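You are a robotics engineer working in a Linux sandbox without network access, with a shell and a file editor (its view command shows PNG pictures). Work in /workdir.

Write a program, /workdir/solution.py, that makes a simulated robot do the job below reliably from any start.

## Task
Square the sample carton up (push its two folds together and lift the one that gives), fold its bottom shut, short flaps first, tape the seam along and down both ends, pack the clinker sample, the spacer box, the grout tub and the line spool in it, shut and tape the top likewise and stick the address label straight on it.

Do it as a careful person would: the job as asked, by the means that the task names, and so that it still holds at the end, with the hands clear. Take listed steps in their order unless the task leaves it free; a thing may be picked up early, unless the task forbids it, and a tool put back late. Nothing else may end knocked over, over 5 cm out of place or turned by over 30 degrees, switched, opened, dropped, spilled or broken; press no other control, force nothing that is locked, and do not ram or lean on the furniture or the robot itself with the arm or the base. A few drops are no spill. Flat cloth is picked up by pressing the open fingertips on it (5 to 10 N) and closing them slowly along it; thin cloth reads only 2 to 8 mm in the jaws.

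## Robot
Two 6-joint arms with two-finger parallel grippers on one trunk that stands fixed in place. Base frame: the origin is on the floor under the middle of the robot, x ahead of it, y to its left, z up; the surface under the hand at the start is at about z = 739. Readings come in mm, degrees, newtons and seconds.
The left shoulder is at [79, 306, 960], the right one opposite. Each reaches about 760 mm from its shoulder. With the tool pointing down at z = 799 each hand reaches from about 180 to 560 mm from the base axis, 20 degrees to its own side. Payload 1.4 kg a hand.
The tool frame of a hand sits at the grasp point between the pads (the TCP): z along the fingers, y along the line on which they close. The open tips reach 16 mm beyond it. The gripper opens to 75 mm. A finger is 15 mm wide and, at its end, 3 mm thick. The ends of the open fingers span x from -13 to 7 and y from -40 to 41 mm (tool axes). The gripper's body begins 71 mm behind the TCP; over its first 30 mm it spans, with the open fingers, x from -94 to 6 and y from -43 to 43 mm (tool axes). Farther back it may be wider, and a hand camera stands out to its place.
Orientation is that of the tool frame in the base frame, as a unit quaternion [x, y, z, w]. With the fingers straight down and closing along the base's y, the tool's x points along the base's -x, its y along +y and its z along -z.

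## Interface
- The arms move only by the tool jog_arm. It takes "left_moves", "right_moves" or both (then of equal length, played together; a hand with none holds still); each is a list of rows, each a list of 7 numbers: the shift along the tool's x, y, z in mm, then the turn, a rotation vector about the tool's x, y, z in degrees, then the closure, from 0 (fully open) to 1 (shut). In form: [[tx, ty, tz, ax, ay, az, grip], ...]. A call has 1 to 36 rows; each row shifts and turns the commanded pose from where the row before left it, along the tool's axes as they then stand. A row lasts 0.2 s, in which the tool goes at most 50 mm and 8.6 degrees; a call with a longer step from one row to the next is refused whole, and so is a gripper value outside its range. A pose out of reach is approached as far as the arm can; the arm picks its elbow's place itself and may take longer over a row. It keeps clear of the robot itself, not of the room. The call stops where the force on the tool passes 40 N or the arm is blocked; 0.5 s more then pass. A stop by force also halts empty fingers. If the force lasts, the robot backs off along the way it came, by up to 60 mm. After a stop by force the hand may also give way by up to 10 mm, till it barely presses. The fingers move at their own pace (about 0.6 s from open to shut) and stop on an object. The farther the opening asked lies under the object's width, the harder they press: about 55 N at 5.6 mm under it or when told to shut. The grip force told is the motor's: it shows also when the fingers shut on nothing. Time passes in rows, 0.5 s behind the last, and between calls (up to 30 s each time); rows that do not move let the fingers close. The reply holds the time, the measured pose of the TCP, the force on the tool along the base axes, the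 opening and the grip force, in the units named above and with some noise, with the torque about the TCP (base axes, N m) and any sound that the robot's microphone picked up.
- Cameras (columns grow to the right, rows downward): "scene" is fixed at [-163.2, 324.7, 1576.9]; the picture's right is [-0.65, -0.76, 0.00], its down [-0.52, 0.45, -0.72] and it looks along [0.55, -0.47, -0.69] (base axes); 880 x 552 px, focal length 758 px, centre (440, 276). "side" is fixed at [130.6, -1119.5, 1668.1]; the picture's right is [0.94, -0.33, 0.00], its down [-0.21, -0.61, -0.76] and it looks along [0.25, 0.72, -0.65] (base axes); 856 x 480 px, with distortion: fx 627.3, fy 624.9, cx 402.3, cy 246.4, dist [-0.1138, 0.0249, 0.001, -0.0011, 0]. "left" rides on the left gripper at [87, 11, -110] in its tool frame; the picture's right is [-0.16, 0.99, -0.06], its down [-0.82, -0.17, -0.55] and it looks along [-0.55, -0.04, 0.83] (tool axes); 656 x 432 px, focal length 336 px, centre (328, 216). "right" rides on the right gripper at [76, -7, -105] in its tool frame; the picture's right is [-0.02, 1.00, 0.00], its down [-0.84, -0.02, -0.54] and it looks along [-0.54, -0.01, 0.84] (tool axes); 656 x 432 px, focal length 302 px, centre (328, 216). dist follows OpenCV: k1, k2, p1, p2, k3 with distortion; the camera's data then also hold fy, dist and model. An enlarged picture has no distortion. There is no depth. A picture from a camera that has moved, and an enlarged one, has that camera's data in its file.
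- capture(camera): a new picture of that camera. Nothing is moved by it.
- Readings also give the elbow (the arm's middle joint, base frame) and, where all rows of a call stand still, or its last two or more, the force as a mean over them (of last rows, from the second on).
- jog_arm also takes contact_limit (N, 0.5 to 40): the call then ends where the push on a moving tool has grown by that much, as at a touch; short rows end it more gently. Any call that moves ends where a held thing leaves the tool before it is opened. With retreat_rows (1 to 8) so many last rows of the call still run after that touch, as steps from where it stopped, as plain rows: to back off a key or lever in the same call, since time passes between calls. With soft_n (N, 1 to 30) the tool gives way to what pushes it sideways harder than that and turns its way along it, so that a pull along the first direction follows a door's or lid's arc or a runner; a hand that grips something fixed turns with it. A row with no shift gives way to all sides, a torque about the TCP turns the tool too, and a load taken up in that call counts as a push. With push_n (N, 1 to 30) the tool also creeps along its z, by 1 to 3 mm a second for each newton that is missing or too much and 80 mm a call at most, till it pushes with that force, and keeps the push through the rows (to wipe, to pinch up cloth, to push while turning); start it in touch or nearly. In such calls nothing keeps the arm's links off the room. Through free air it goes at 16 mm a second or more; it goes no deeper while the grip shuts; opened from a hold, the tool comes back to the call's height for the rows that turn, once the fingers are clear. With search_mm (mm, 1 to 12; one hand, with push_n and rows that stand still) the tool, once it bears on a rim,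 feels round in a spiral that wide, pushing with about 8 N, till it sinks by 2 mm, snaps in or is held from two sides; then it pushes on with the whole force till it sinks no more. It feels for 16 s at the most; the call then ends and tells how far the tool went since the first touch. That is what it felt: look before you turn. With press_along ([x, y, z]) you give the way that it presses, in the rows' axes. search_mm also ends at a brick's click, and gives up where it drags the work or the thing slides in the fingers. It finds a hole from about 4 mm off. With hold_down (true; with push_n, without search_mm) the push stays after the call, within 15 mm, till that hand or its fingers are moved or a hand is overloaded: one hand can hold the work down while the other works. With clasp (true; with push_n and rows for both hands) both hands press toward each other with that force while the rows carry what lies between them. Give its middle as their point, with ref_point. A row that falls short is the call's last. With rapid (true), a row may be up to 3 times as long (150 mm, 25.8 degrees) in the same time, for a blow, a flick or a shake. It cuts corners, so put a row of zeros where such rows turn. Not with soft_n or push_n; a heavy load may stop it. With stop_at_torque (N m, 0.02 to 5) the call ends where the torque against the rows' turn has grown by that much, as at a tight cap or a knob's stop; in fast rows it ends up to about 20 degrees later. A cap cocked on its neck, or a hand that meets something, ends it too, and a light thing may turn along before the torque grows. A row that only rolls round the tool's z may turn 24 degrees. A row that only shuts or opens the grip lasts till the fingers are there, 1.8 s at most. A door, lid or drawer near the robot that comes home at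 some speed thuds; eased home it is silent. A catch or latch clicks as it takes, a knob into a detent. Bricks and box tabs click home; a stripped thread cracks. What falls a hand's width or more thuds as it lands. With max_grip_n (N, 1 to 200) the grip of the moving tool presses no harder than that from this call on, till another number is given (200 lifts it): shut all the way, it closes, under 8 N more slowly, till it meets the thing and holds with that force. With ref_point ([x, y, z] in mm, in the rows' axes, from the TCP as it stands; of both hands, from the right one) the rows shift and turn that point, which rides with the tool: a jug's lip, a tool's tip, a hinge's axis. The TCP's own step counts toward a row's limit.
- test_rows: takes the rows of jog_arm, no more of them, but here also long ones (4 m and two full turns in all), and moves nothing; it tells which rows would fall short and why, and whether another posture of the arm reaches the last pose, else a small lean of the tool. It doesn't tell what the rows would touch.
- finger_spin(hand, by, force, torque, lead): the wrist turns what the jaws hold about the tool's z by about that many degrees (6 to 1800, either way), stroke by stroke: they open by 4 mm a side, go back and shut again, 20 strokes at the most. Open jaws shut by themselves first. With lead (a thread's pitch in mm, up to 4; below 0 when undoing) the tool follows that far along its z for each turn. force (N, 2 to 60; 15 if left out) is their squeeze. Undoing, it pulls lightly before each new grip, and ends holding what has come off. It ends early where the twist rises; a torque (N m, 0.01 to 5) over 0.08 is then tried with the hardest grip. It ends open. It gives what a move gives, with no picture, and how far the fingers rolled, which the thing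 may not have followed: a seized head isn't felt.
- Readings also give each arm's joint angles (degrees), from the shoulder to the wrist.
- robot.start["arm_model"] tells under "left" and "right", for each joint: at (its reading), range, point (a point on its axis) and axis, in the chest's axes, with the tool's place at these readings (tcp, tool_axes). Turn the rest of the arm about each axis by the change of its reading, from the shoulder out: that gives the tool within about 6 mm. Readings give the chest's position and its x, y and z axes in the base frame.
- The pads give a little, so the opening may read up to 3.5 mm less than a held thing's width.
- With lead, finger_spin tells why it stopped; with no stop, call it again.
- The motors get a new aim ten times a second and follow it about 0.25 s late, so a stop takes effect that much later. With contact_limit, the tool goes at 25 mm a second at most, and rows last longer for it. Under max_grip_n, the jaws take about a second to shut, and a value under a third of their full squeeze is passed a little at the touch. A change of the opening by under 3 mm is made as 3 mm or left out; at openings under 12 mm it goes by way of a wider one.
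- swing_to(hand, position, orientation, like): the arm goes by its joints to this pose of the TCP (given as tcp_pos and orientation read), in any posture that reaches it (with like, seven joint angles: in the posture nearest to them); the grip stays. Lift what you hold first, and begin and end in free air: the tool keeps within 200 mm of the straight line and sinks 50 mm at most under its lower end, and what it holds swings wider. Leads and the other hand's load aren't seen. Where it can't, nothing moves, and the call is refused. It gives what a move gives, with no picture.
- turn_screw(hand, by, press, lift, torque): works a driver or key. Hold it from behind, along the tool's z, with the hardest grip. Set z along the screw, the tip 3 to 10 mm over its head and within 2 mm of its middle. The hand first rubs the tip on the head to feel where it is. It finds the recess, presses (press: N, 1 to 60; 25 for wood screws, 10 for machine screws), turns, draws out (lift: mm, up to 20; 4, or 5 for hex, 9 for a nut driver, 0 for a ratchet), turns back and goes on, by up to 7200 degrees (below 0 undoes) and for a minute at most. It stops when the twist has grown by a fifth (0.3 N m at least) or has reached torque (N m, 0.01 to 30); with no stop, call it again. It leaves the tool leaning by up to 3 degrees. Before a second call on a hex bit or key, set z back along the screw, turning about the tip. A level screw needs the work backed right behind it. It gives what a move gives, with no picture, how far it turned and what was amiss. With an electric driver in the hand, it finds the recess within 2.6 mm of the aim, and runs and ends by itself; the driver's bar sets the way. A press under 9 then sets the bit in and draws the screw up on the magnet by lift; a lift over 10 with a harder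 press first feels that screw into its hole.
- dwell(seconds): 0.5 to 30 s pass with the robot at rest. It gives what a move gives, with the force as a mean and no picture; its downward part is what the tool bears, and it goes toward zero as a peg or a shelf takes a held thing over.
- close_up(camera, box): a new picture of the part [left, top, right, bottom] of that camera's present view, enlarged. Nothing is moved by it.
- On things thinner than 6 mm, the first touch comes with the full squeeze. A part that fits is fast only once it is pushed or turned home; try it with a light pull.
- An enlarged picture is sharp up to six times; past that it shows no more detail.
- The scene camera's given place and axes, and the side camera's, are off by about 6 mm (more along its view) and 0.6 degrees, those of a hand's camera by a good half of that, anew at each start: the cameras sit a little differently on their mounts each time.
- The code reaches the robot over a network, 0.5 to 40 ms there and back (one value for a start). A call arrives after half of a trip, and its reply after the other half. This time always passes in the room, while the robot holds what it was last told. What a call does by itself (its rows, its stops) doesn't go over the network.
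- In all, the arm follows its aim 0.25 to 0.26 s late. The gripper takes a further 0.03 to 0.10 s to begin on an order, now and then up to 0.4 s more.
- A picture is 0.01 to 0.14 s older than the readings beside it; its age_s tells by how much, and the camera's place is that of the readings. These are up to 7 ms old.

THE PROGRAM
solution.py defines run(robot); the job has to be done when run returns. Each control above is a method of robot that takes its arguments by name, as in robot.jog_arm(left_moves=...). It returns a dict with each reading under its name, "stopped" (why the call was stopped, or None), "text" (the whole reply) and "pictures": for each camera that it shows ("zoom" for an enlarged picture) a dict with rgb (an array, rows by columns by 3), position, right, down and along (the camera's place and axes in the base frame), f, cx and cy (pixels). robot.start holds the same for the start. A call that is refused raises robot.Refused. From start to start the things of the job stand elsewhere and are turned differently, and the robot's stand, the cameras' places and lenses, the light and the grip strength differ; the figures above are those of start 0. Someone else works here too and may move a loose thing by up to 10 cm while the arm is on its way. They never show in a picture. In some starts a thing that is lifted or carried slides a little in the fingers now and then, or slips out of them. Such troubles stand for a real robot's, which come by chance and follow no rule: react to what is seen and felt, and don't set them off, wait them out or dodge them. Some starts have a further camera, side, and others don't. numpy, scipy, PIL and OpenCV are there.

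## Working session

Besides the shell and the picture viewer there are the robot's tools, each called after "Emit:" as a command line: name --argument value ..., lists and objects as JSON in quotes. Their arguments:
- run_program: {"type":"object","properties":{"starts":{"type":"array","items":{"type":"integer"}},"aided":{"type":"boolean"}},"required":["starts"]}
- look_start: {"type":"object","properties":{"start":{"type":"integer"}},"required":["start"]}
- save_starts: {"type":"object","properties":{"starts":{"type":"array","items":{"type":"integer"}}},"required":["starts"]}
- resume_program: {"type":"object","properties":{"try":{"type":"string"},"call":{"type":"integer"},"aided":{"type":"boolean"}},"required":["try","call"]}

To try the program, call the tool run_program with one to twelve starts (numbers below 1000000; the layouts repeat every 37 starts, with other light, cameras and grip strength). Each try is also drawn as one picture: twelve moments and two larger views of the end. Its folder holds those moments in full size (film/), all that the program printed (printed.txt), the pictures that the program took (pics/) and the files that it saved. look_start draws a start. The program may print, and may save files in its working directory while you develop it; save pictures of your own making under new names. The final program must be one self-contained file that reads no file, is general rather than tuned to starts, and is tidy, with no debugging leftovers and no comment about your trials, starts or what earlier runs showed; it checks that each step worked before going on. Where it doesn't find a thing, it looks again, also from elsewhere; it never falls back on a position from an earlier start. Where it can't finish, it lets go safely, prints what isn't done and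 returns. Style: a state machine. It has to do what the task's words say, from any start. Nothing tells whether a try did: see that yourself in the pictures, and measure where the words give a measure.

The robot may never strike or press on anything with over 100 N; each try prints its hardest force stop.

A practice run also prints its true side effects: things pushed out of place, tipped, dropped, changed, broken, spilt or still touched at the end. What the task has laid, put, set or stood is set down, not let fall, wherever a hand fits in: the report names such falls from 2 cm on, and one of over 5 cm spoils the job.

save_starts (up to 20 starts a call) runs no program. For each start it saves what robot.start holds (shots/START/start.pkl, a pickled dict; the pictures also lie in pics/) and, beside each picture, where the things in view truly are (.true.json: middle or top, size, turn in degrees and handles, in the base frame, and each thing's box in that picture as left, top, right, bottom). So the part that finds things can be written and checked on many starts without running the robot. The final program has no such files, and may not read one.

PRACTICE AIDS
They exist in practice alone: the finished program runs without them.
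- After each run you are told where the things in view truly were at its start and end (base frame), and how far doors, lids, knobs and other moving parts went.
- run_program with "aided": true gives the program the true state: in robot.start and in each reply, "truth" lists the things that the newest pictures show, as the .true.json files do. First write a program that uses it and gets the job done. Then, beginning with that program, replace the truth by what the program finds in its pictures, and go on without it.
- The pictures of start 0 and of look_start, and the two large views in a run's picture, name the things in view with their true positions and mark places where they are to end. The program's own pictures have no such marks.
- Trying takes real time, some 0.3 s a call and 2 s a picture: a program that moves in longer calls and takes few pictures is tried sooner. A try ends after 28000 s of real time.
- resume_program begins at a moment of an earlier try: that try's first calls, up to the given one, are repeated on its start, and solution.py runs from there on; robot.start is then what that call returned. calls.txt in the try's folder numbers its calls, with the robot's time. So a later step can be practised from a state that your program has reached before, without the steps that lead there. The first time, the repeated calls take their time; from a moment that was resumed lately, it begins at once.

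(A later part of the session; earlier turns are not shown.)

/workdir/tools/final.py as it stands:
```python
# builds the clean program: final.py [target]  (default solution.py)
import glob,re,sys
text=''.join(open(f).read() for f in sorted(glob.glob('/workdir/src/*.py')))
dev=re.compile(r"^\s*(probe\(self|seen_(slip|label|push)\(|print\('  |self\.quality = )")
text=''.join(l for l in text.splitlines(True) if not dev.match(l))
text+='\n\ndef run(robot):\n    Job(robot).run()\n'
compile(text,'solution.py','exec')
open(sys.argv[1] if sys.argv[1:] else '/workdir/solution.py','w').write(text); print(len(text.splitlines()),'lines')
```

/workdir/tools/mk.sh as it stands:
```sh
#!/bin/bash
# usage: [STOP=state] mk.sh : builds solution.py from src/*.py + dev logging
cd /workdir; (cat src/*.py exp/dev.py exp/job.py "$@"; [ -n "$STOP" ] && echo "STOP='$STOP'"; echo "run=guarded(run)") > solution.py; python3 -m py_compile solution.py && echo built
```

```bash
cd /workdir && python3 tools/final.py && wc solution.py && python3 -m py_compile solution.py && grep -n "STOP\|truth\|pickle\|open(" solution.py | head; diff solution.py old/clean_111.py
```

```text
2680 lines
  2680  16479 137533 solution.py
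1853,1854c1853
< PUSHES = {"flat": ((0, 1), (-2, 1.1), (2, 1.1), (-1, 1.2), (1, 1.2)),  # how much higher and harder each attempt pushes
<           "half open": ((2, 0.6), (0, 0.6), (3.5, 0.6), (-2, 0.6))}
---
> PUSHES = ((0, 1), (-2, 1.1), (2, 1.1), (-1, 1.2), (1, 1.2))  # how much higher and harder each attempt pushes
1913c1912
< def dragging(hand, start, goal, spot, pitch, above):
---
> def dragging(hand, start, goal, spot, pitch):
1921,1922c1920,1921
<     return {"reach": [at(0, above), at(0), at(0, 0, -7 * Z)], "draw": [at(share, 0, pull) for share in (0, 0.5, 1)],
<             "leave": [at(1, 0, -4 * Z), at(1), at(1, above)]}
---
>     return {"reach": [at(0, 60), at(0), at(0, 0, -7 * Z)], "draw": [at(share, 0, pull) for share in (0, 0.5, 1)],
>             "leave": [at(1, 0, -4 * Z), at(1), at(1, 60)]}
1954d1952
<         above = max(60, *(top_of(block) + 15 for block in self.rig.things[CARTON]))
1956c1954
<             best = {hand: best_of((dragging(hand, start, self.place, (x, y), pitch, above)
---
>             best = {hand: best_of((dragging(hand, start, self.place, (x, y), pitch)
2014,2016c2012,2013
<         self.pushes = {form: itertools.cycle(pushes) for form, pushes in PUSHES.items()}
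<         self.to_do, self.history, self.rivals = list(STEPS), [], []
<         self.flaps_apart, self.strip = False, None
---
>         self.to_do, self.rivals, self.pushes = list(STEPS), [], itertools.cycle(PUSHES)
>         self.history, self.flaps_apart, self.strip = [], False, None
2174d2170
<         draws += 3 * (self.scene.carton.corner >= 8)
2210,2213c2206,2208
<         """Draw the carton, pressed flat, to the place where it is to be opened."""
<         carton, goal = self.scene.carton, self.squaring.place
<         legs = self.squaring.drawing(carton.place)
<         if not legs:
---
>         """Draw the flat carton to the place where it is to be opened."""
>         goal, legs = self.squaring.place, self.squaring.drawing(self.scene.carton.place)
>         if not legs or self.scene.carton.corner > 20:
2222,2224d2216
<         if carton.corner >= 8:
<             self.rivals = [self.squaring.carton(corner) for corner in (12, 22, 32)]
<             return self.recover
2239c2231
<         higher, harder = next(self.pushes["flat" if start < 8 else "half open"])
---
>         higher, harder = next(self.pushes) if start < 8 else (0, 0.6)
2261,2263c2253
<         if excess <= 5:
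<             self.rig.move({self.left: left["rise"], self.right: right["rise"]}, step=9)
<         if excess > 5 or (self.right.aim.tool - self.right.tool)[2, 3] > 20:
---
>         if excess > 5:
2265c2255,2256
<             raise Trouble("neither fold gave" if excess > 5 else "the right fingertip slid down the wall")
---
>             raise Trouble("neither fold gave")
>         self.rig.move({self.left: left["rise"], self.right: right["rise"]}, step=9)
2266a2258,2259
>         if (self.right.aim.tool - self.right.tool)[2, 3] > 20:
>             raise Trouble("a fingertip slid off its fold")
```

```bash
cd /workdir; cat tools/final.py
```

```text
# builds the clean program: final.py [target]  (default solution.py)
import glob,re,sys
text=''.join(open(f).read() for f in sorted(glob.glob('/workdir/src/*.py')))
dev=re.compile(r"^\s*(probe\(self|seen_(slip|label|push)\(|print\('  |self\.quality = )")
text=''.join(l for l in text.splitlines(True) if not dev.match(l))
text+='\n\ndef run(robot):\n    Job(robot).run()\n'
compile(text,'solution.py','exec')
open(sys.argv[1] if sys.argv[1:] else '/workdir/solution.py','w').write(text); print(len(text.splitlines()),'lines')
```

```bash
cd /workdir && cp solution.py old/clean_118.py && rm -rf old/src_118 && cp -r src old/src_118
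```

```text
(no output)
```

Emit:
run_program --starts '[296,297,298,299,300,301,302,303,304,305,306,307]'

```text
start 296: the program ran to its end; ended at 1625 s after 1387 calls; force stops 0; side effects: none; picture: runs/118_start296/film.png
truly, at the start (base frame, mm): sample carton middle [371.0, -266.0, 741.0], turned -67.0 degrees; clinker sample middle [297.0, 3.0, 752.0], turned -118.0 degrees; sample carton inside top [330.0, -283.0, 823.0], turned -67.0 degrees; spacer box middle [438.0, -25.0, 756.0], turned 131.0 degrees; grout tub middle [436.0, 98.0, 757.0], turned 67.0 degrees; line spool middle [345.0, 128.0, 758.0], turned 23.0 degrees; address label middle [547.0, 17.0, 815.0], turned -89.0 degrees; sample carton left bottom flap middle [279.0, -272.0, 748.0], turned to 0.0 degrees (shut 90.0, open 0.0); sample carton front bottom flap middle [287.0, -301.0, 741.0], turned to 0.0 degrees (shut 90.0, open 0.0); sample carton left wall middle [359.0, -238.0, 748.0], turned to 2.0 degrees (shut 90.0, open 0.0); sample carton left top flap middle [440.0, -204.0, 748.0], turned to 0.0 degrees (shut 90.0, open 0.0); sample carton front top flap middle [455.0, -231.0, 741.0], turned to 0.0 degrees (shut 90.0, open 0.0); sample carton back bottom flap middle [348.0, -449.0, 751.0], turned to 0.0 degrees (shut 90.0, open 0.0); sample carton back wall middle [432.0, -414.0, 751.0], turned to 178.0 degrees (shut 90.0, open 0.0); sample carton right bottom flap middle [363.0, -475.0, 744.0], turned to -0.0 degrees (shut 90.0, open 0.0); sample carton right wall middle [444.0, -442.0, 744.0], turned to 2.0 degrees (shut 90.0, open 0.0)
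truly, at the end (base frame, mm): sample carton middle [547.0, -188.0, 792.0], turned -57.0 degrees; clinker sample middle [441.0, -224.0, 759.0], turned -59.0 degrees; sample carton inside top [479.0, -233.0, 747.0], turned -57.0 degrees; spacer box middle [512.0, -216.0, 761.0], turned 120.0 degrees; grout tub middle [503.0, -297.0, 764.0], turned 10.0 degrees; line spool middle [468.0, -145.0, 765.0], turned 116.0 degrees; address label middle [445.0, -252.0, 844.0], turned -147.0 degrees; crayon pack middle [484.0, 227.0, 750.0], turned -27.0 degrees; sample carton back wall middle [407.0, -272.0, 792.0], turned to 87.8 degrees (shut 90.0, open 0.0); sample carton back top flap middle [441.0, -250.0, 842.0], turned to 90.2 degrees (shut 90.0, open 0.0); red tape gun middle [502.0, -611.0, 768.0], turned 52.0 degrees; sample carton right top flap middle [517.0, -289.0, 839.0], turned to 89.9 degrees (shut 90.0, open 0.0); sample carton back bottom flap middle [441.0, -250.0, 741.0], turned to 90.0 degrees (shut 90.0, open 0.0); sample carton right wall middle [538.0, -324.0, 792.0], turned to 92.2 degrees (shut 90.0, open 0.0); sample carton left top flap middle [437.0, -171.0, 839.0], turned to 89.9 degrees (shut 90.0, open 0.0); sample carton front top flap middle [513.0, -210.0, 842.0], turned to 90.2 degrees (shut 90.0, open 0.0)
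truly, parts that move: sample carton left bottom flap turns from 90 (shut) to 0 (open) degrees: 0 at the start, 0 to 126.9 on the way, 89.7 at the end; sample carton front bottom flap turns from 90 (shut) to 0 (open) degrees: 0 at the start, -21.2 to 90.3 on the way, 90 at the end; sample carton left wall turns from 90 (shut) to 0 (open) degrees: 2 at the start, 2 to 135 on the way, 92.2 at the end; sample carton left top flap turns from 90 (shut) to 0 (open) degrees: 0 at the start, -0.5 to 121.5 on the way, 89.9 at the end; sample carton front top flap turns from 90 (shut) to 0 (open) degrees: 0 at the start, -20.1 to 90.3 on the way, 90.2 at the end; sample carton back bottom flap turns from 90 (shut) to 0 (open) degrees: 0 at the start, -19.8 to 90.3 on the way, 90 at the end; sample carton back wall turns from 90 (shut) to 0 (open) degrees: 178 at the start, 45 to 178 on the way, 87.8 at the end; sample carton right bottom flap turns from 90 (shut) to 0 (open) degrees: -0 at the start, -0 to 125.6 on the way, 89.7 at the end
The carton is packed, taped and labelled.

start 297: the program ran to its end; ended at 1857 s after 1621 calls; force stops 0; side effects: none; picture: runs/118_start297/film.png
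truly, at the start (base frame, mm): sample carton middle [503.0, -78.0, 737.0], turned -64.0 degrees; clinker sample middle [403.0, 163.0, 748.0], turned 91.0 degrees; sample carton inside top [463.0, -98.0, 819.0], turned -64.0 degrees; spacer box middle [503.0, 113.0, 753.0], turned -76.0 degrees; grout tub middle [470.0, 234.0, 756.0], turned 104.0 degrees; line spool middle [352.0, 319.0, 753.0], turned -140.0 degrees; address label middle [578.0, 221.0, 811.0], turned -94.0 degrees; sample carton left bottom flap middle [411.0, -90.0, 744.0], turned to 0.0 degrees (shut 90.0, open 0.0); sample carton front bottom flap middle [421.0, -118.0, 737.0], turned to 0.0 degrees (shut 90.0, open 0.0); sample carton left wall middle [489.0, -51.0, 744.0], turned to 2.0 degrees (shut 90.0, open 0.0); label feeder middle [604.0, 219.0, 773.0], turned -94.0 degrees; sample carton back bottom flap middle [492.0, -261.0, 747.0], turned to 0.0 degrees (shut 90.0, open 0.0); sample carton left top flap middle [567.0, -12.0, 744.0], turned to 0.0 degrees (shut 90.0, open 0.0); sample carton front top flap middle [584.0, -37.0, 737.0], turned to 0.0 degrees (shut 90.0, open 0.0); sample carton right bottom flap middle [509.0, -287.0, 740.0], turned to -0.0 degrees (shut 90.0, open 0.0); crayon pack middle [547.0, 402.0, 746.0], turned 23.0 degrees
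truly, at the end (base frame, mm): sample carton middle [545.0, -153.0, 788.0], turned -54.0 degrees; clinker sample middle [444.0, -194.0, 755.0], turned -56.0 degrees; sample carton inside top [479.0, -201.0, 743.0], turned -54.0 degrees; spacer box middle [511.0, -179.0, 760.0], turned -54.0 degrees; grout tub middle [506.0, -265.0, 763.0], turned 20.0 degrees; line spool middle [462.0, -116.0, 761.0], turned -14.0 degrees; address label middle [445.0, -218.0, 840.0], turned -143.0 degrees; crayon pack middle [547.0, 402.0, 746.0], turned 23.0 degrees; sample carton back wall middle [410.0, -244.0, 788.0], turned to 87.8 degrees (shut 90.0, open 0.0); sample carton back top flap middle [442.0, -220.0, 838.0], turned to 90.2 degrees (shut 90.0, open 0.0); sample carton right top flap middle [521.0, -255.0, 835.0], turned to 89.9 degrees (shut 90.0, open 0.0); sample carton back bottom flap middle [442.0, -220.0, 737.0], turned to 90.0 degrees (shut 90.0, open 0.0); sample carton right wall middle [543.0, -289.0, 788.0], turned to 92.2 degrees (shut 90.0, open 0.0); red tape gun middle [557.0, -412.0, 764.0], turned 0.0 degrees; sample carton left top flap middle [434.0, -142.0, 835.0], turned to 89.9 degrees (shut 90.0, open 0.0); label feeder middle [603.0, 219.0, 773.0], turned -94.0 degrees
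truly, parts that move: sample carton left bottom flap turns from 90 (shut) to 0 (open) degrees: 0 at the start, -1 to 127.8 on the way, 89.7 at the end; sample carton front bottom flap turns from 90 (shut) to 0 (open) degrees: 0 at the start, -21.4 to 90.3 on the way, 90 at the end; sample carton left wall turns from 90 (shut) to 0 (open) degrees: 2 at the start, 2 to 135 on the way, 92.2 at the end; sample carton back bottom flap turns from 90 (shut) to 0 (open) degrees: 0 at the start, -20.6 to 90.3 on the way, 90 at the end; sample carton left top flap turns from 90 (shut) to 0 (open) degrees: 0 at the start, -0.4 to 122.9 on the way, 89.9 at the end; sample carton front top flap turns from 90 (shut) to 0 (open) degrees: 0 at the start, -20.2 to 90.3 on the way, 90.2 at the end; sample carton right bottom flap turns from 90 (shut) to 0 (open) degrees: -0 at the start, -0 to 126.1 on the way, 89.7 at the end; sample carton back wall turns from 90 (shut) to 0 (open) degrees: 178 at the start, 45 to 178 on the way, 87.8 at the end
The carton is packed, taped and labelled.

start 298: the program ran to its end; ended at 1581 s after 1324 calls; force stops 0; side effects: none; picture: runs/118_start298/film.png
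truly, at the start (base frame, mm): sample carton middle [464.0, -227.0, 736.0], turned -54.0 degrees; clinker sample middle [412.0, -7.0, 747.0], turned -177.0 degrees; sample carton inside top [428.0, -253.0, 818.0], turned -54.0 degrees; spacer box middle [496.0, 95.0, 751.0], turned -67.0 degrees; grout tub middle [356.0, 69.0, 754.0], turned 119.0 degrees; line spool middle [510.0, -17.0, 753.0], turned 60.0 degrees; address label middle [612.0, 21.0, 809.0], turned -78.0 degrees; sample carton left bottom flap middle [375.0, -254.0, 743.0], turned to 0.0 degrees (shut 90.0, open 0.0); sample carton front bottom flap middle [390.0, -281.0, 736.0], turned to 0.0 degrees (shut 90.0, open 0.0); sample carton left wall middle [446.0, -203.0, 743.0], turned to 2.0 degrees (shut 90.0, open 0.0); crayon pack middle [550.0, 256.0, 745.0], turned -22.0 degrees; sample carton left top flap middle [517.0, -151.0, 743.0], turned to 0.0 degrees (shut 90.0, open 0.0); sample carton front top flap middle [538.0, -173.0, 736.0], turned to 0.0 degrees (shut 90.0, open 0.0); sample carton back bottom flap middle [484.0, -410.0, 746.0], turned to 0.0 degrees (shut 90.0, open 0.0); sample carton back wall middle [558.0, -356.0, 746.0], turned to 178.0 degrees (shut 90.0, open 0.0); sample carton right bottom flap middle [505.0, -432.0, 739.0], turned to -0.0 degrees (shut 90.0, open 0.0)
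truly, at the end (base frame, mm): sample carton middle [551.0, -179.0, 787.0], turned -57.0 degrees; clinker sample middle [446.0, -218.0, 754.0], turned -59.0 degrees; sample carton inside top [482.0, -224.0, 742.0], turned -57.0 degrees; spacer box middle [519.0, -206.0, 756.0], turned 123.0 degrees; line spool middle [473.0, -139.0, 761.0], turned 168.0 degrees; address label middle [447.0, -242.0, 839.0], turned -146.0 degrees; sample carton back wall middle [412.0, -266.0, 787.0], turned to 88.9 degrees (shut 90.0, open 0.0); sample carton back top flap middle [446.0, -244.0, 837.0], turned to 90.2 degrees (shut 90.0, open 0.0); crayon pack middle [550.0, 256.0, 745.0], turned -22.0 degrees; sample carton right top flap middle [521.0, -282.0, 833.0], turned to 89.9 degrees (shut 90.0, open 0.0); sample carton back bottom flap middle [446.0, -244.0, 736.0], turned to 90.0 degrees (shut 90.0, open 0.0); sample carton right wall middle [542.0, -316.0, 787.0], turned to 91.1 degrees (shut 90.0, open 0.0); sample carton left top flap middle [442.0, -163.0, 833.0], turned to 89.9 degrees (shut 90.0, open 0.0); sample carton front top flap middle [517.0, -202.0, 837.0], turned to 90.2 degrees (shut 90.0, open 0.0); red tape gun middle [572.0, -626.0, 763.0], turned 18.0 degrees; sample carton left wall middle [420.0, -129.0, 787.0], turned to 91.1 degrees (shut 90.0, open 0.0)
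truly, parts that move: sample carton left bottom flap turns from 90 (shut) to 0 (open) degrees: 0 at the start, -0.3 to 127.5 on the way, 89.7 at the end; sample carton front bottom flap turns from 90 (shut) to 0 (open) degrees: 0 at the start, -21.4 to 90.3 on the way, 90 at the end; sample carton left wall turns from 90 (shut) to 0 (open) degrees: 2 at the start, 2 to 135 on the way, 91.1 at the end; sample carton left top flap turns from 90 (shut) to 0 (open) degrees: 0 at the start, -1.9 to 119.9 on the way, 89.9 at the end; sample carton front top flap turns from 90 (shut) to 0 (open) degrees: 0 at the start, -20.7 to 90.3 on the way, 90.2 at the end; sample carton back bottom flap turns from 90 (shut) to 0 (open) degrees: 0 at the start, -20.6 to 90.3 on the way, 90 at the end; sample carton back wall turns from 90 (shut) to 0 (open) degrees: 178 at the start, 45 to 178 on the way, 88.9 at the end; sample carton right bottom flap turns from 90 (shut) to 0 (open) degrees: -0 at the start, -0.5 to 124.5 on the way, 89.7 at the end
The carton is packed, taped and labelled.

start 299: the program ran to its end; ended at 1754 s after 1548 calls; force stops 0; side effects: none; picture: runs/118_start299/film.png
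truly, at the start (base frame, mm): sample carton middle [474.0, -252.0, 750.0], turned -118.0 degrees; clinker sample middle [454.0, 81.0, 761.0], turned 70.0 degrees; sample carton inside top [434.0, -231.0, 832.0], turned -118.0 degrees; spacer box middle [511.0, -60.0, 766.0], turned -84.0 degrees; grout tub middle [432.0, 209.0, 767.0], turned -30.0 degrees; line spool middle [608.0, 90.0, 766.0], turned 172.0 degrees; address label middle [612.0, -35.0, 823.0], turned -92.0 degrees; sample carton back bottom flap middle [318.0, -350.0, 759.0], turned to 0.0 degrees (shut 90.0, open 0.0); sample carton front bottom flap middle [393.0, -209.0, 750.0], turned to 0.0 degrees (shut 90.0, open 0.0); sample carton left bottom flap middle [411.0, -184.0, 757.0], turned to 0.0 degrees (shut 90.0, open 0.0); sample carton right bottom flap middle [307.0, -378.0, 753.0], turned to -0.0 degrees (shut 90.0, open 0.0); sample carton back wall middle [399.0, -393.0, 759.0], turned to 178.0 degrees (shut 90.0, open 0.0); sample carton left wall middle [488.0, -225.0, 757.0], turned to 2.0 degrees (shut 90.0, open 0.0); sample carton right wall middle [384.0, -420.0, 753.0], turned to 2.0 degrees (shut 90.0, open 0.0); sample carton back top flap middle [479.0, -436.0, 759.0], turned to 0.0 degrees (shut 90.0, open 0.0); sample carton front top flap middle [554.0, -294.0, 750.0], turned to 0.0 degrees (shut 90.0, open 0.0)
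truly, at the end (base frame, mm): sample carton middle [537.0, -175.0, 801.0], turned -55.0 degrees; clinker sample middle [434.0, -215.0, 768.0], turned 122.0 degrees; sample carton inside top [469.0, -222.0, 756.0], turned -55.0 degrees; spacer box middle [499.0, -196.0, 773.0], turned 124.0 degrees; line spool middle [458.0, -134.0, 773.0], turned -66.0 degrees; address label middle [434.0, -241.0, 854.0], turned -145.0 degrees; red tape gun middle [415.0, -649.0, 777.0], turned 8.0 degrees; sample carton back wall middle [399.0, -263.0, 801.0], turned to 87.7 degrees (shut 90.0, open 0.0); sample carton back top flap middle [432.0, -240.0, 851.0], turned to 90.2 degrees (shut 90.0, open 0.0); sample carton right top flap middle [510.0, -277.0, 847.0], turned to 89.9 degrees (shut 90.0, open 0.0); sample carton back bottom flap middle [432.0, -240.0, 750.0], turned to 90.0 degrees (shut 90.0, open 0.0); sample carton right wall middle [531.0, -311.0, 801.0], turned to 92.3 degrees (shut 90.0, open 0.0); sample carton left top flap middle [426.0, -162.0, 847.0], turned to 89.9 degrees (shut 90.0, open 0.0); sample carton right bottom flap middle [510.0, -277.0, 754.0], turned to 89.7 degrees (shut 90.0, open 0.0); sample carton front top flap middle [503.0, -198.0, 851.0], turned to 90.2 degrees (shut 90.0, open 0.0); sample carton left wall middle [404.0, -127.0, 801.0], turned to 92.3 degrees (shut 90.0, open 0.0)
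truly, parts that move: sample carton back bottom flap turns from 90 (shut) to 0 (open) degrees: 0 at the start, -20.8 to 90.3 on the way, 90 at the end; sample carton front bottom flap turns from 90 (shut) to 0 (open) degrees: 0 at the start, -21.6 to 90.3 on the way, 90 at the end; sample carton left bottom flap turns from 90 (shut) to 0 (open) degrees: 0 at the start, -0.1 to 127.8 on the way, 89.7 at the end; sample carton right bottom flap turns from 90 (shut) to 0 (open) degrees: -0 at the start, -0.9 to 125.4 on the way, 89.7 at the end; sample carton back wall turns from 90 (shut) to 0 (open) degrees: 178 at the start, 45 to 178 on the way, 87.7 at the end; sample carton left wall turns from 90 (shut) to 0 (open) degrees: 2 at the start, 2 to 135 on the way, 92.3 at the end; sample carton right wall turns from 90 (shut) to 0 (open) degrees: 2 at the start, 2 to 135 on the way, 92.3 at the end; sample carton back top flap turns from 90 (shut) to 0 (open) degrees: 0 at the start, -20.9 to 90.3 on the way, 90.2 at the end
Trouble in trying to square the carton up: the right fingertip slid down the wall
The carton is packed, taped and labelled.

start 300: the program ran to its end; ended at 1831 s after 1595 calls; force stops 0; side effects: none; picture: runs/118_start300/film.png
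truly, at the start (base frame, mm): sample carton middle [358.0, -124.0, 737.0], turned -82.0 degrees; clinker sample middle [323.0, 127.0, 747.0], turned -91.0 degrees; sample carton inside top [314.0, -130.0, 818.0], turned -82.0 degrees; spacer box middle [471.0, 233.0, 753.0], turned 93.0 degrees; grout tub middle [590.0, 248.0, 753.0], turned -60.0 degrees; line spool middle [436.0, 146.0, 752.0], turned -93.0 degrees; address label middle [537.0, 105.0, 810.0], turned -95.0 degrees; sample carton left bottom flap middle [268.0, -106.0, 743.0], turned to 0.0 degrees (shut 90.0, open 0.0); sample carton front bottom flap middle [268.0, -137.0, 737.0], turned to 0.0 degrees (shut 90.0, open 0.0); sample carton left wall middle [354.0, -94.0, 743.0], turned to 2.0 degrees (shut 90.0, open 0.0); crayon pack middle [492.0, 327.0, 746.0], turned 0.0 degrees; sample carton left top flap middle [441.0, -82.0, 743.0], turned to 0.0 degrees (shut 90.0, open 0.0); sample carton front top flap middle [449.0, -111.0, 737.0], turned to 0.0 degrees (shut 90.0, open 0.0); sample carton back bottom flap middle [290.0, -295.0, 746.0], turned to 0.0 degrees (shut 90.0, open 0.0); label feeder middle [563.0, 102.0, 772.0], turned -95.0 degrees; sample carton back wall middle [381.0, -282.0, 746.0], turned to 178.0 degrees (shut 90.0, open 0.0)
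truly, at the end (base frame, mm): sample carton middle [543.0, -179.0, 787.0], turned -55.0 degrees; clinker sample middle [441.0, -219.0, 754.0], turned -56.0 degrees; sample carton inside top [476.0, -225.0, 743.0], turned -55.0 degrees; spacer box middle [511.0, -206.0, 760.0], turned -55.0 degrees; grout tub middle [506.0, -290.0, 760.0], turned -123.0 degrees; line spool middle [468.0, -140.0, 760.0], turned -30.0 degrees; address label middle [440.0, -245.0, 840.0], turned -146.0 degrees; crayon pack middle [492.0, 327.0, 746.0], turned 0.0 degrees; sample carton back wall middle [406.0, -267.0, 787.0], turned to 87.8 degrees (shut 90.0, open 0.0); sample carton back top flap middle [439.0, -244.0, 838.0], turned to 90.2 degrees (shut 90.0, open 0.0); red tape gun middle [518.0, -491.0, 764.0], turned 42.0 degrees; sample carton right top flap middle [517.0, -280.0, 834.0], turned to 89.9 degrees (shut 90.0, open 0.0); sample carton back bottom flap middle [439.0, -244.0, 737.0], turned to 90.0 degrees (shut 90.0, open 0.0); sample carton right wall middle [539.0, -315.0, 787.0], turned to 92.2 degrees (shut 90.0, open 0.0); sample carton left top flap middle [432.0, -166.0, 834.0], turned to 89.9 degrees (shut 90.0, open 0.0); sample carton right bottom flap middle [517.0, -280.0, 740.0], turned to 89.7 degrees (shut 90.0, open 0.0)
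truly, parts that move: sample carton left bottom flap turns from 90 (shut) to 0 (open) degrees: 0 at the start, -0.7 to 127.6 on the way, 89.7 at the end; sample carton front bottom flap turns from 90 (shut) to 0 (open) degrees: 0 at the start, -21.4 to 90.3 on the way, 90 at the end; sample carton left wall turns from 90 (shut) to 0 (open) degrees: 2 at the start, 2 to 135 on the way, 92.2 at the end; sample carton left top flap turns from 90 (shut) to 0 (open) degrees: 0 at the start, 0 to 122.6 on the way, 89.9 at the end; sample carton front top flap turns from 90 (shut) to 0 (open) degrees: 0 at the start, -20.5 to 90.3 on the way, 90.2 at the end; sample carton back bottom flap turns from 90 (shut) to 0 (open) degrees: 0 at the start, -20.6 to 90.3 on the way, 90 at the end; sample carton back wall turns from 90 (shut) to 0 (open) degrees: 178 at the start, 45 to 178 on the way, 87.8 at the end; sample carton right bottom flap turns from 90 (shut) to 0 (open) degrees: -0 at the start, -0.3 to 126.4 on the way, 89.7 at the end
Trouble in trying to pack the grout tub: stopped in row 7 (right hand): the held thing left the tool; the commanded pose is now the measured one
The carton is packed, taped and labelled.

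start 301: the program ran to its end; ended at 1282 s after 918 calls; force stops 0; side effects: none; picture: runs/118_start301/film.png
truly, at the start (base frame, mm): sample carton middle [442.0, -138.0, 744.0], turned -100.0 degrees; clinker sample middle [339.0, 53.0, 754.0], turned -102.0 degrees; sample carton inside top [398.0, -131.0, 826.0], turned -100.0 degrees; spacer box middle [470.0, 28.0, 759.0], turned 0.0 degrees; grout tub middle [336.0, 240.0, 762.0], turned -161.0 degrees; line spool middle [459.0, 159.0, 760.0], turned 166.0 degrees; address label middle [568.0, 96.0, 817.0], turned -88.0 degrees; sample carton front bottom flap middle [352.0, -123.0, 744.0], turned to 0.0 degrees (shut 90.0, open 0.0); sample carton left bottom flap middle [361.0, -94.0, 751.0], turned to 0.0 degrees (shut 90.0, open 0.0); sample carton back bottom flap middle [325.0, -281.0, 753.0], turned to 0.0 degrees (shut 90.0, open 0.0); sample carton right bottom flap middle [324.0, -311.0, 747.0], turned to -0.0 degrees (shut 90.0, open 0.0); sample carton left wall middle [447.0, -108.0, 751.0], turned to 2.0 degrees (shut 90.0, open 0.0); sample carton back wall middle [415.0, -296.0, 753.0], turned to 178.0 degrees (shut 90.0, open 0.0); sample carton right wall middle [410.0, -326.0, 747.0], turned to 2.0 degrees (shut 90.0, open 0.0); crayon pack middle [493.0, 303.0, 753.0], turned -6.0 degrees; sample carton left top flap middle [533.0, -123.0, 751.0], turned to 0.0 degrees (shut 90.0, open 0.0)
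truly, at the end (base frame, mm): sample carton middle [532.0, -183.0, 794.0], turned -58.0 degrees; clinker sample middle [337.0, 78.0, 754.0], turned 30.0 degrees; sample carton inside top [463.0, -227.0, 750.0], turned -58.0 degrees; spacer box middle [342.0, 330.0, 759.0], turned -30.0 degrees; grout tub middle [338.0, 236.0, 762.0], turned -155.0 degrees; line spool middle [459.0, 159.0, 760.0], turned 166.0 degrees; address label middle [568.0, 96.0, 817.0], turned -88.0 degrees; sample carton back top flap middle [388.0, -273.0, 885.0], turned to -7.9 degrees (shut 90.0, open 0.0); crayon pack middle [493.0, 303.0, 753.0], turned -6.0 degrees; sample carton back wall middle [393.0, -270.0, 794.0], turned to 89.8 degrees (shut 90.0, open 0.0); red tape gun middle [467.0, -589.0, 771.0], turned 25.0 degrees; sample carton right top flap middle [523.0, -321.0, 882.0], turned to -0.0 degrees (shut 90.0, open 0.0); sample carton back bottom flap middle [428.0, -248.0, 744.0], turned to 90.2 degrees (shut 90.0, open 0.0); sample carton right wall middle [522.0, -321.0, 794.0], turned to 90.2 degrees (shut 90.0, open 0.0); sample carton right bottom flap middle [501.0, -286.0, 748.0], turned to 89.9 degrees (shut 90.0, open 0.0); sample carton left top flap middle [403.0, -132.0, 882.0], turned to 0.7 degrees (shut 90.0, open 0.0)
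truly, parts that move: sample carton front bottom flap turns from 90 (shut) to 0 (open) degrees: 0 at the start, -21.5 to 90.3 on the way, 90.2 at the end; sample carton left bottom flap turns from 90 (shut) to 0 (open) degrees: 0 at the start, -1.5 to 128.7 on the way, 89.9 at the end; sample carton back bottom flap turns from 90 (shut) to 0 (open) degrees: 0 at the start, -20.4 to 90.3 on the way, 90.2 at the end; sample carton right bottom flap turns from 90 (shut) to 0 (open) degrees: -0 at the start, -0 to 125.8 on the way, 89.9 at the end; sample carton left wall turns from 90 (shut) to 0 (open) degrees: 2 at the start, 2 to 135 on the way, 90.2 at the end; sample carton back wall turns from 90 (shut) to 0 (open) degrees: 178 at the start, 45 to 178 on the way, 89.8 at the end; sample carton right wall turns from 90 (shut) to 0 (open) degrees: 2 at the start, 2 to 135 on the way, 90.2 at the end; sample carton left top flap turns from 90 (shut) to 0 (open) degrees: 0 at the start, 0 to 0.8 on the way, 0.7 at the end
Trouble in trying to pack the grout tub: stopped in row 7 (right hand): the held thing left the tool; the commanded pose is now the measured one
Trouble in trying to pack the grout tub: the right hand finds no free way to [ 315. -323.  288.]
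Trouble in trying to pack the grout tub: the right hand finds no free way to [ 315. -323.  288.]
Trouble in trying to pack the grout tub: the right hand finds no free way to [ 315. -323.  288.]
Trouble in trying to pack the grout tub: the right hand finds no free way to [ 315. -323.  288.]
Trouble in trying to pack the grout tub: the right hand finds no free way to [ 315. -323.  288.]
Trouble in trying to pack the grout tub: the right hand finds no free way to [ 315. -323.  288.]
Trouble in trying to pack the grout tub: the right hand finds no free way to [ 315. -323.  288.]
Not done: pack the grout tub; pack the line spool; pack the clinker sample; pack the spacer box; shut and tape the top; stick the label on; put the tape gun back

start 302: the program ran to its end; ended at 1817 s after 1541 calls; force stops 0; side effects: none; picture: runs/118_start302/film.png
truly, at the start (base frame, mm): sample carton middle [454.0, -256.0, 735.0], turned -83.0 degrees; clinker sample middle [338.0, 4.0, 746.0], turned -62.0 degrees; sample carton inside top [410.0, -261.0, 817.0], turned -83.0 degrees; spacer box middle [475.0, 82.0, 751.0], turned 93.0 degrees; grout tub middle [513.0, -91.0, 753.0], turned -160.0 degrees; line spool middle [425.0, 188.0, 750.0], turned -156.0 degrees; address label middle [591.0, -38.0, 808.0], turned -94.0 degrees; sample carton left bottom flap middle [364.0, -236.0, 742.0], turned to 0.0 degrees (shut 90.0, open 0.0); sample carton front bottom flap middle [364.0, -267.0, 735.0], turned to 0.0 degrees (shut 90.0, open 0.0); sample carton left wall middle [451.0, -226.0, 742.0], turned to 2.0 degrees (shut 90.0, open 0.0); sample carton back bottom flap middle [383.0, -425.0, 744.0], turned to 0.0 degrees (shut 90.0, open 0.0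); sample carton left top flap middle [537.0, -215.0, 742.0], turned to 0.0 degrees (shut 90.0, open 0.0); sample carton right bottom flap middle [390.0, -455.0, 738.0], turned to -0.0 degrees (shut 90.0, open 0.0); sample carton back wall middle [473.0, -415.0, 744.0], turned to 178.0 degrees (shut 90.0, open 0.0); sample carton front top flap middle [545.0, -245.0, 735.0], turned to 0.0 degrees (shut 90.0, open 0.0); sample carton right wall middle [477.0, -445.0, 738.0], turned to 2.0 degrees (shut 90.0, open 0.0)
truly, at the end (base frame, mm): sample carton middle [534.0, -180.0, 785.0], turned -55.0 degrees; clinker sample middle [434.0, -222.0, 753.0], turned -56.0 degrees; sample carton inside top [467.0, -226.0, 741.0], turned -55.0 degrees; spacer box middle [502.0, -209.0, 757.0], turned 124.0 degrees; grout tub middle [499.0, -286.0, 760.0], turned 100.0 degrees; line spool middle [460.0, -143.0, 757.0], turned -33.0 degrees; address label middle [433.0, -247.0, 838.0], turned -145.0 degrees; sample carton back wall middle [398.0, -270.0, 785.0], turned to 88.4 degrees (shut 90.0, open 0.0); sample carton back top flap middle [431.0, -246.0, 836.0], turned to 90.2 degrees (shut 90.0, open 0.0); red tape gun middle [470.0, -597.0, 762.0], turned -16.0 degrees; sample carton right top flap middle [508.0, -282.0, 832.0], turned to 89.9 degrees (shut 90.0, open 0.0); sample carton back bottom flap middle [431.0, -246.0, 735.0], turned to 90.0 degrees (shut 90.0, open 0.0); sample carton right wall middle [530.0, -316.0, 785.0], turned to 91.6 degrees (shut 90.0, open 0.0); sample carton left top flap middle [424.0, -167.0, 832.0], turned to 89.9 degrees (shut 90.0, open 0.0); sample carton front top flap middle [501.0, -203.0, 836.0], turned to 90.2 degrees (shut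 90.0, open 0.0); crayon pack middle [557.0, 170.0, 744.0], turned -36.0 degrees
truly, parts that move: sample carton left bottom flap turns from 90 (shut) to 0 (open) degrees: 0 at the start, 0 to 127.9 on the way, 89.7 at the end; sample carton front bottom flap turns from 90 (shut) to 0 (open) degrees: 0 at the start, -21.3 to 90.3 on the way, 90 at the end; sample carton left wall turns from 90 (shut) to 0 (open) degrees: 2 at the start, 2 to 135 on the way, 91.6 at the end; sample carton back bottom flap turns from 90 (shut) to 0 (open) degrees: 0 at the start, -20.5 to 90.3 on the way, 90 at the end; sample carton left top flap turns from 90 (shut) to 0 (open) degrees: 0 at the start, 0 to 122.5 on the way, 89.9 at the end; sample carton right bottom flap turns from 90 (shut) to 0 (open) degrees: -0 at the start, -0.1 to 124.5 on the way, 89.7 at the end; sample carton back wall turns from 90 (shut) to 0 (open) degrees: 178 at the start, 45 to 178 on the way, 88.4 at the end; sample carton front top flap turns from 90 (shut) to 0 (open) degrees: 0 at the start, -20.5 to 90.3 on the way, 90.2 at the end
The carton is packed, taped and labelled.

start 303: the program ran to its end; ended at 1661 s after 1397 calls; force stops 0; side effects: none; picture: runs/118_start303/film.png
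truly, at the start (base frame, mm): sample carton middle [446.0, -208.0, 750.0], turned -85.0 degrees; clinker sample middle [425.0, -16.0, 761.0], turned 24.0 degrees; sample carton inside top [402.0, -211.0, 832.0], turned -85.0 degrees; spacer box middle [412.0, 145.0, 766.0], turned -28.0 degrees; grout tub middle [379.0, 54.0, 769.0], turned 20.0 degrees; line spool middle [340.0, 284.0, 765.0], turned 153.0 degrees; address label middle [592.0, 49.0, 823.0], turned -83.0 degrees; sample carton left bottom flap middle [357.0, -185.0, 757.0], turned to 0.0 degrees (shut 90.0, open 0.0); sample carton front bottom flap middle [355.0, -215.0, 750.0], turned to 0.0 degrees (shut 90.0, open 0.0); sample carton left wall middle [444.0, -178.0, 757.0], turned to 2.0 degrees (shut 90.0, open 0.0); sample carton back bottom flap middle [368.0, -374.0, 760.0], turned to 0.0 degrees (shut 90.0, open 0.0); sample carton left top flap middle [531.0, -171.0, 757.0], turned to 0.0 degrees (shut 90.0, open 0.0); sample carton front top flap middle [537.0, -200.0, 750.0], turned to 0.0 degrees (shut 90.0, open 0.0); crayon pack middle [528.0, 286.0, 759.0], turned 39.0 degrees; sample carton back wall middle [459.0, -367.0, 760.0], turned to 178.0 degrees (shut 90.0, open 0.0); sample carton back top flap middle [550.0, -360.0, 760.0], turned to 0.0 degrees (shut 90.0, open 0.0)
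truly, at the end (base frame, mm): sample carton middle [521.0, -211.0, 801.0], turned -58.0 degrees; clinker sample middle [416.0, -246.0, 768.0], turned 121.0 degrees; sample carton inside top [452.0, -254.0, 756.0], turned -58.0 degrees; spacer box middle [489.0, -238.0, 773.0], turned 122.0 degrees; line spool middle [446.0, -170.0, 773.0], turned -41.0 degrees; address label middle [415.0, -269.0, 853.0], turned -149.0 degrees; sample carton back wall middle [380.0, -294.0, 801.0], turned to 89.0 degrees (shut 90.0, open 0.0); sample carton back top flap middle [415.0, -273.0, 851.0], turned to 90.2 degrees (shut 90.0, open 0.0); sample carton right top flap middle [489.0, -313.0, 848.0], turned to 89.9 degrees (shut 90.0, open 0.0); crayon pack middle [528.0, 286.0, 759.0], turned 39.0 degrees; sample carton back bottom flap middle [415.0, -273.0, 750.0], turned to 90.0 degrees (shut 90.0, open 0.0); sample carton right wall middle [509.0, -348.0, 801.0], turned to 91.0 degrees (shut 90.0, open 0.0); sample carton left top flap middle [413.0, -192.0, 848.0], turned to 89.9 degrees (shut 90.0, open 0.0); sample carton front top flap middle [487.0, -232.0, 851.0], turned to 90.2 degrees (shut 90.0, open 0.0); sample carton left wall middle [392.0, -157.0, 801.0], turned to 91.0 degrees (shut 90.0, open 0.0); sample carton left bottom flap middle [413.0, -192.0, 754.0], turned to 89.7 degrees (shut 90.0, open 0.0)
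truly, parts that move: sample carton left bottom flap turns from 90 (shut) to 0 (open) degrees: 0 at the start, 0 to 126.5 on the way, 89.7 at the end; sample carton front bottom flap turns from 90 (shut) to 0 (open) degrees: 0 at the start, -21.1 to 90.3 on the way, 90 at the end; sample carton left wall turns from 90 (shut) to 0 (open) degrees: 2 at the start, 2 to 135 on the way, 91 at the end; sample carton back bottom flap turns from 90 (shut) to 0 (open) degrees: 0 at the start, -20.2 to 90.3 on the way, 90 at the end; sample carton left top flap turns from 90 (shut) to 0 (open) degrees: 0 at the start, -1.2 to 120.2 on the way, 89.9 at the end; sample carton front top flap turns from 90 (shut) to 0 (open) degrees: 0 at the start, -20 to 90.3 on the way, 90.2 at the end; sample carton back wall turns from 90 (shut) to 0 (open) degrees: 178 at the start, 45 to 178 on the way, 89 at the end; sample carton back top flap turns from 90 (shut) to 0 (open) degrees: 0 at the start, -21.4 to 90.3 on the way, 90.2 at the end
The carton is packed, taped and labelled.

start 304: the program ran to its end; ended at 2016 s after 1630 calls; force stops 0; side effects: none; picture: runs/118_start304/film.png
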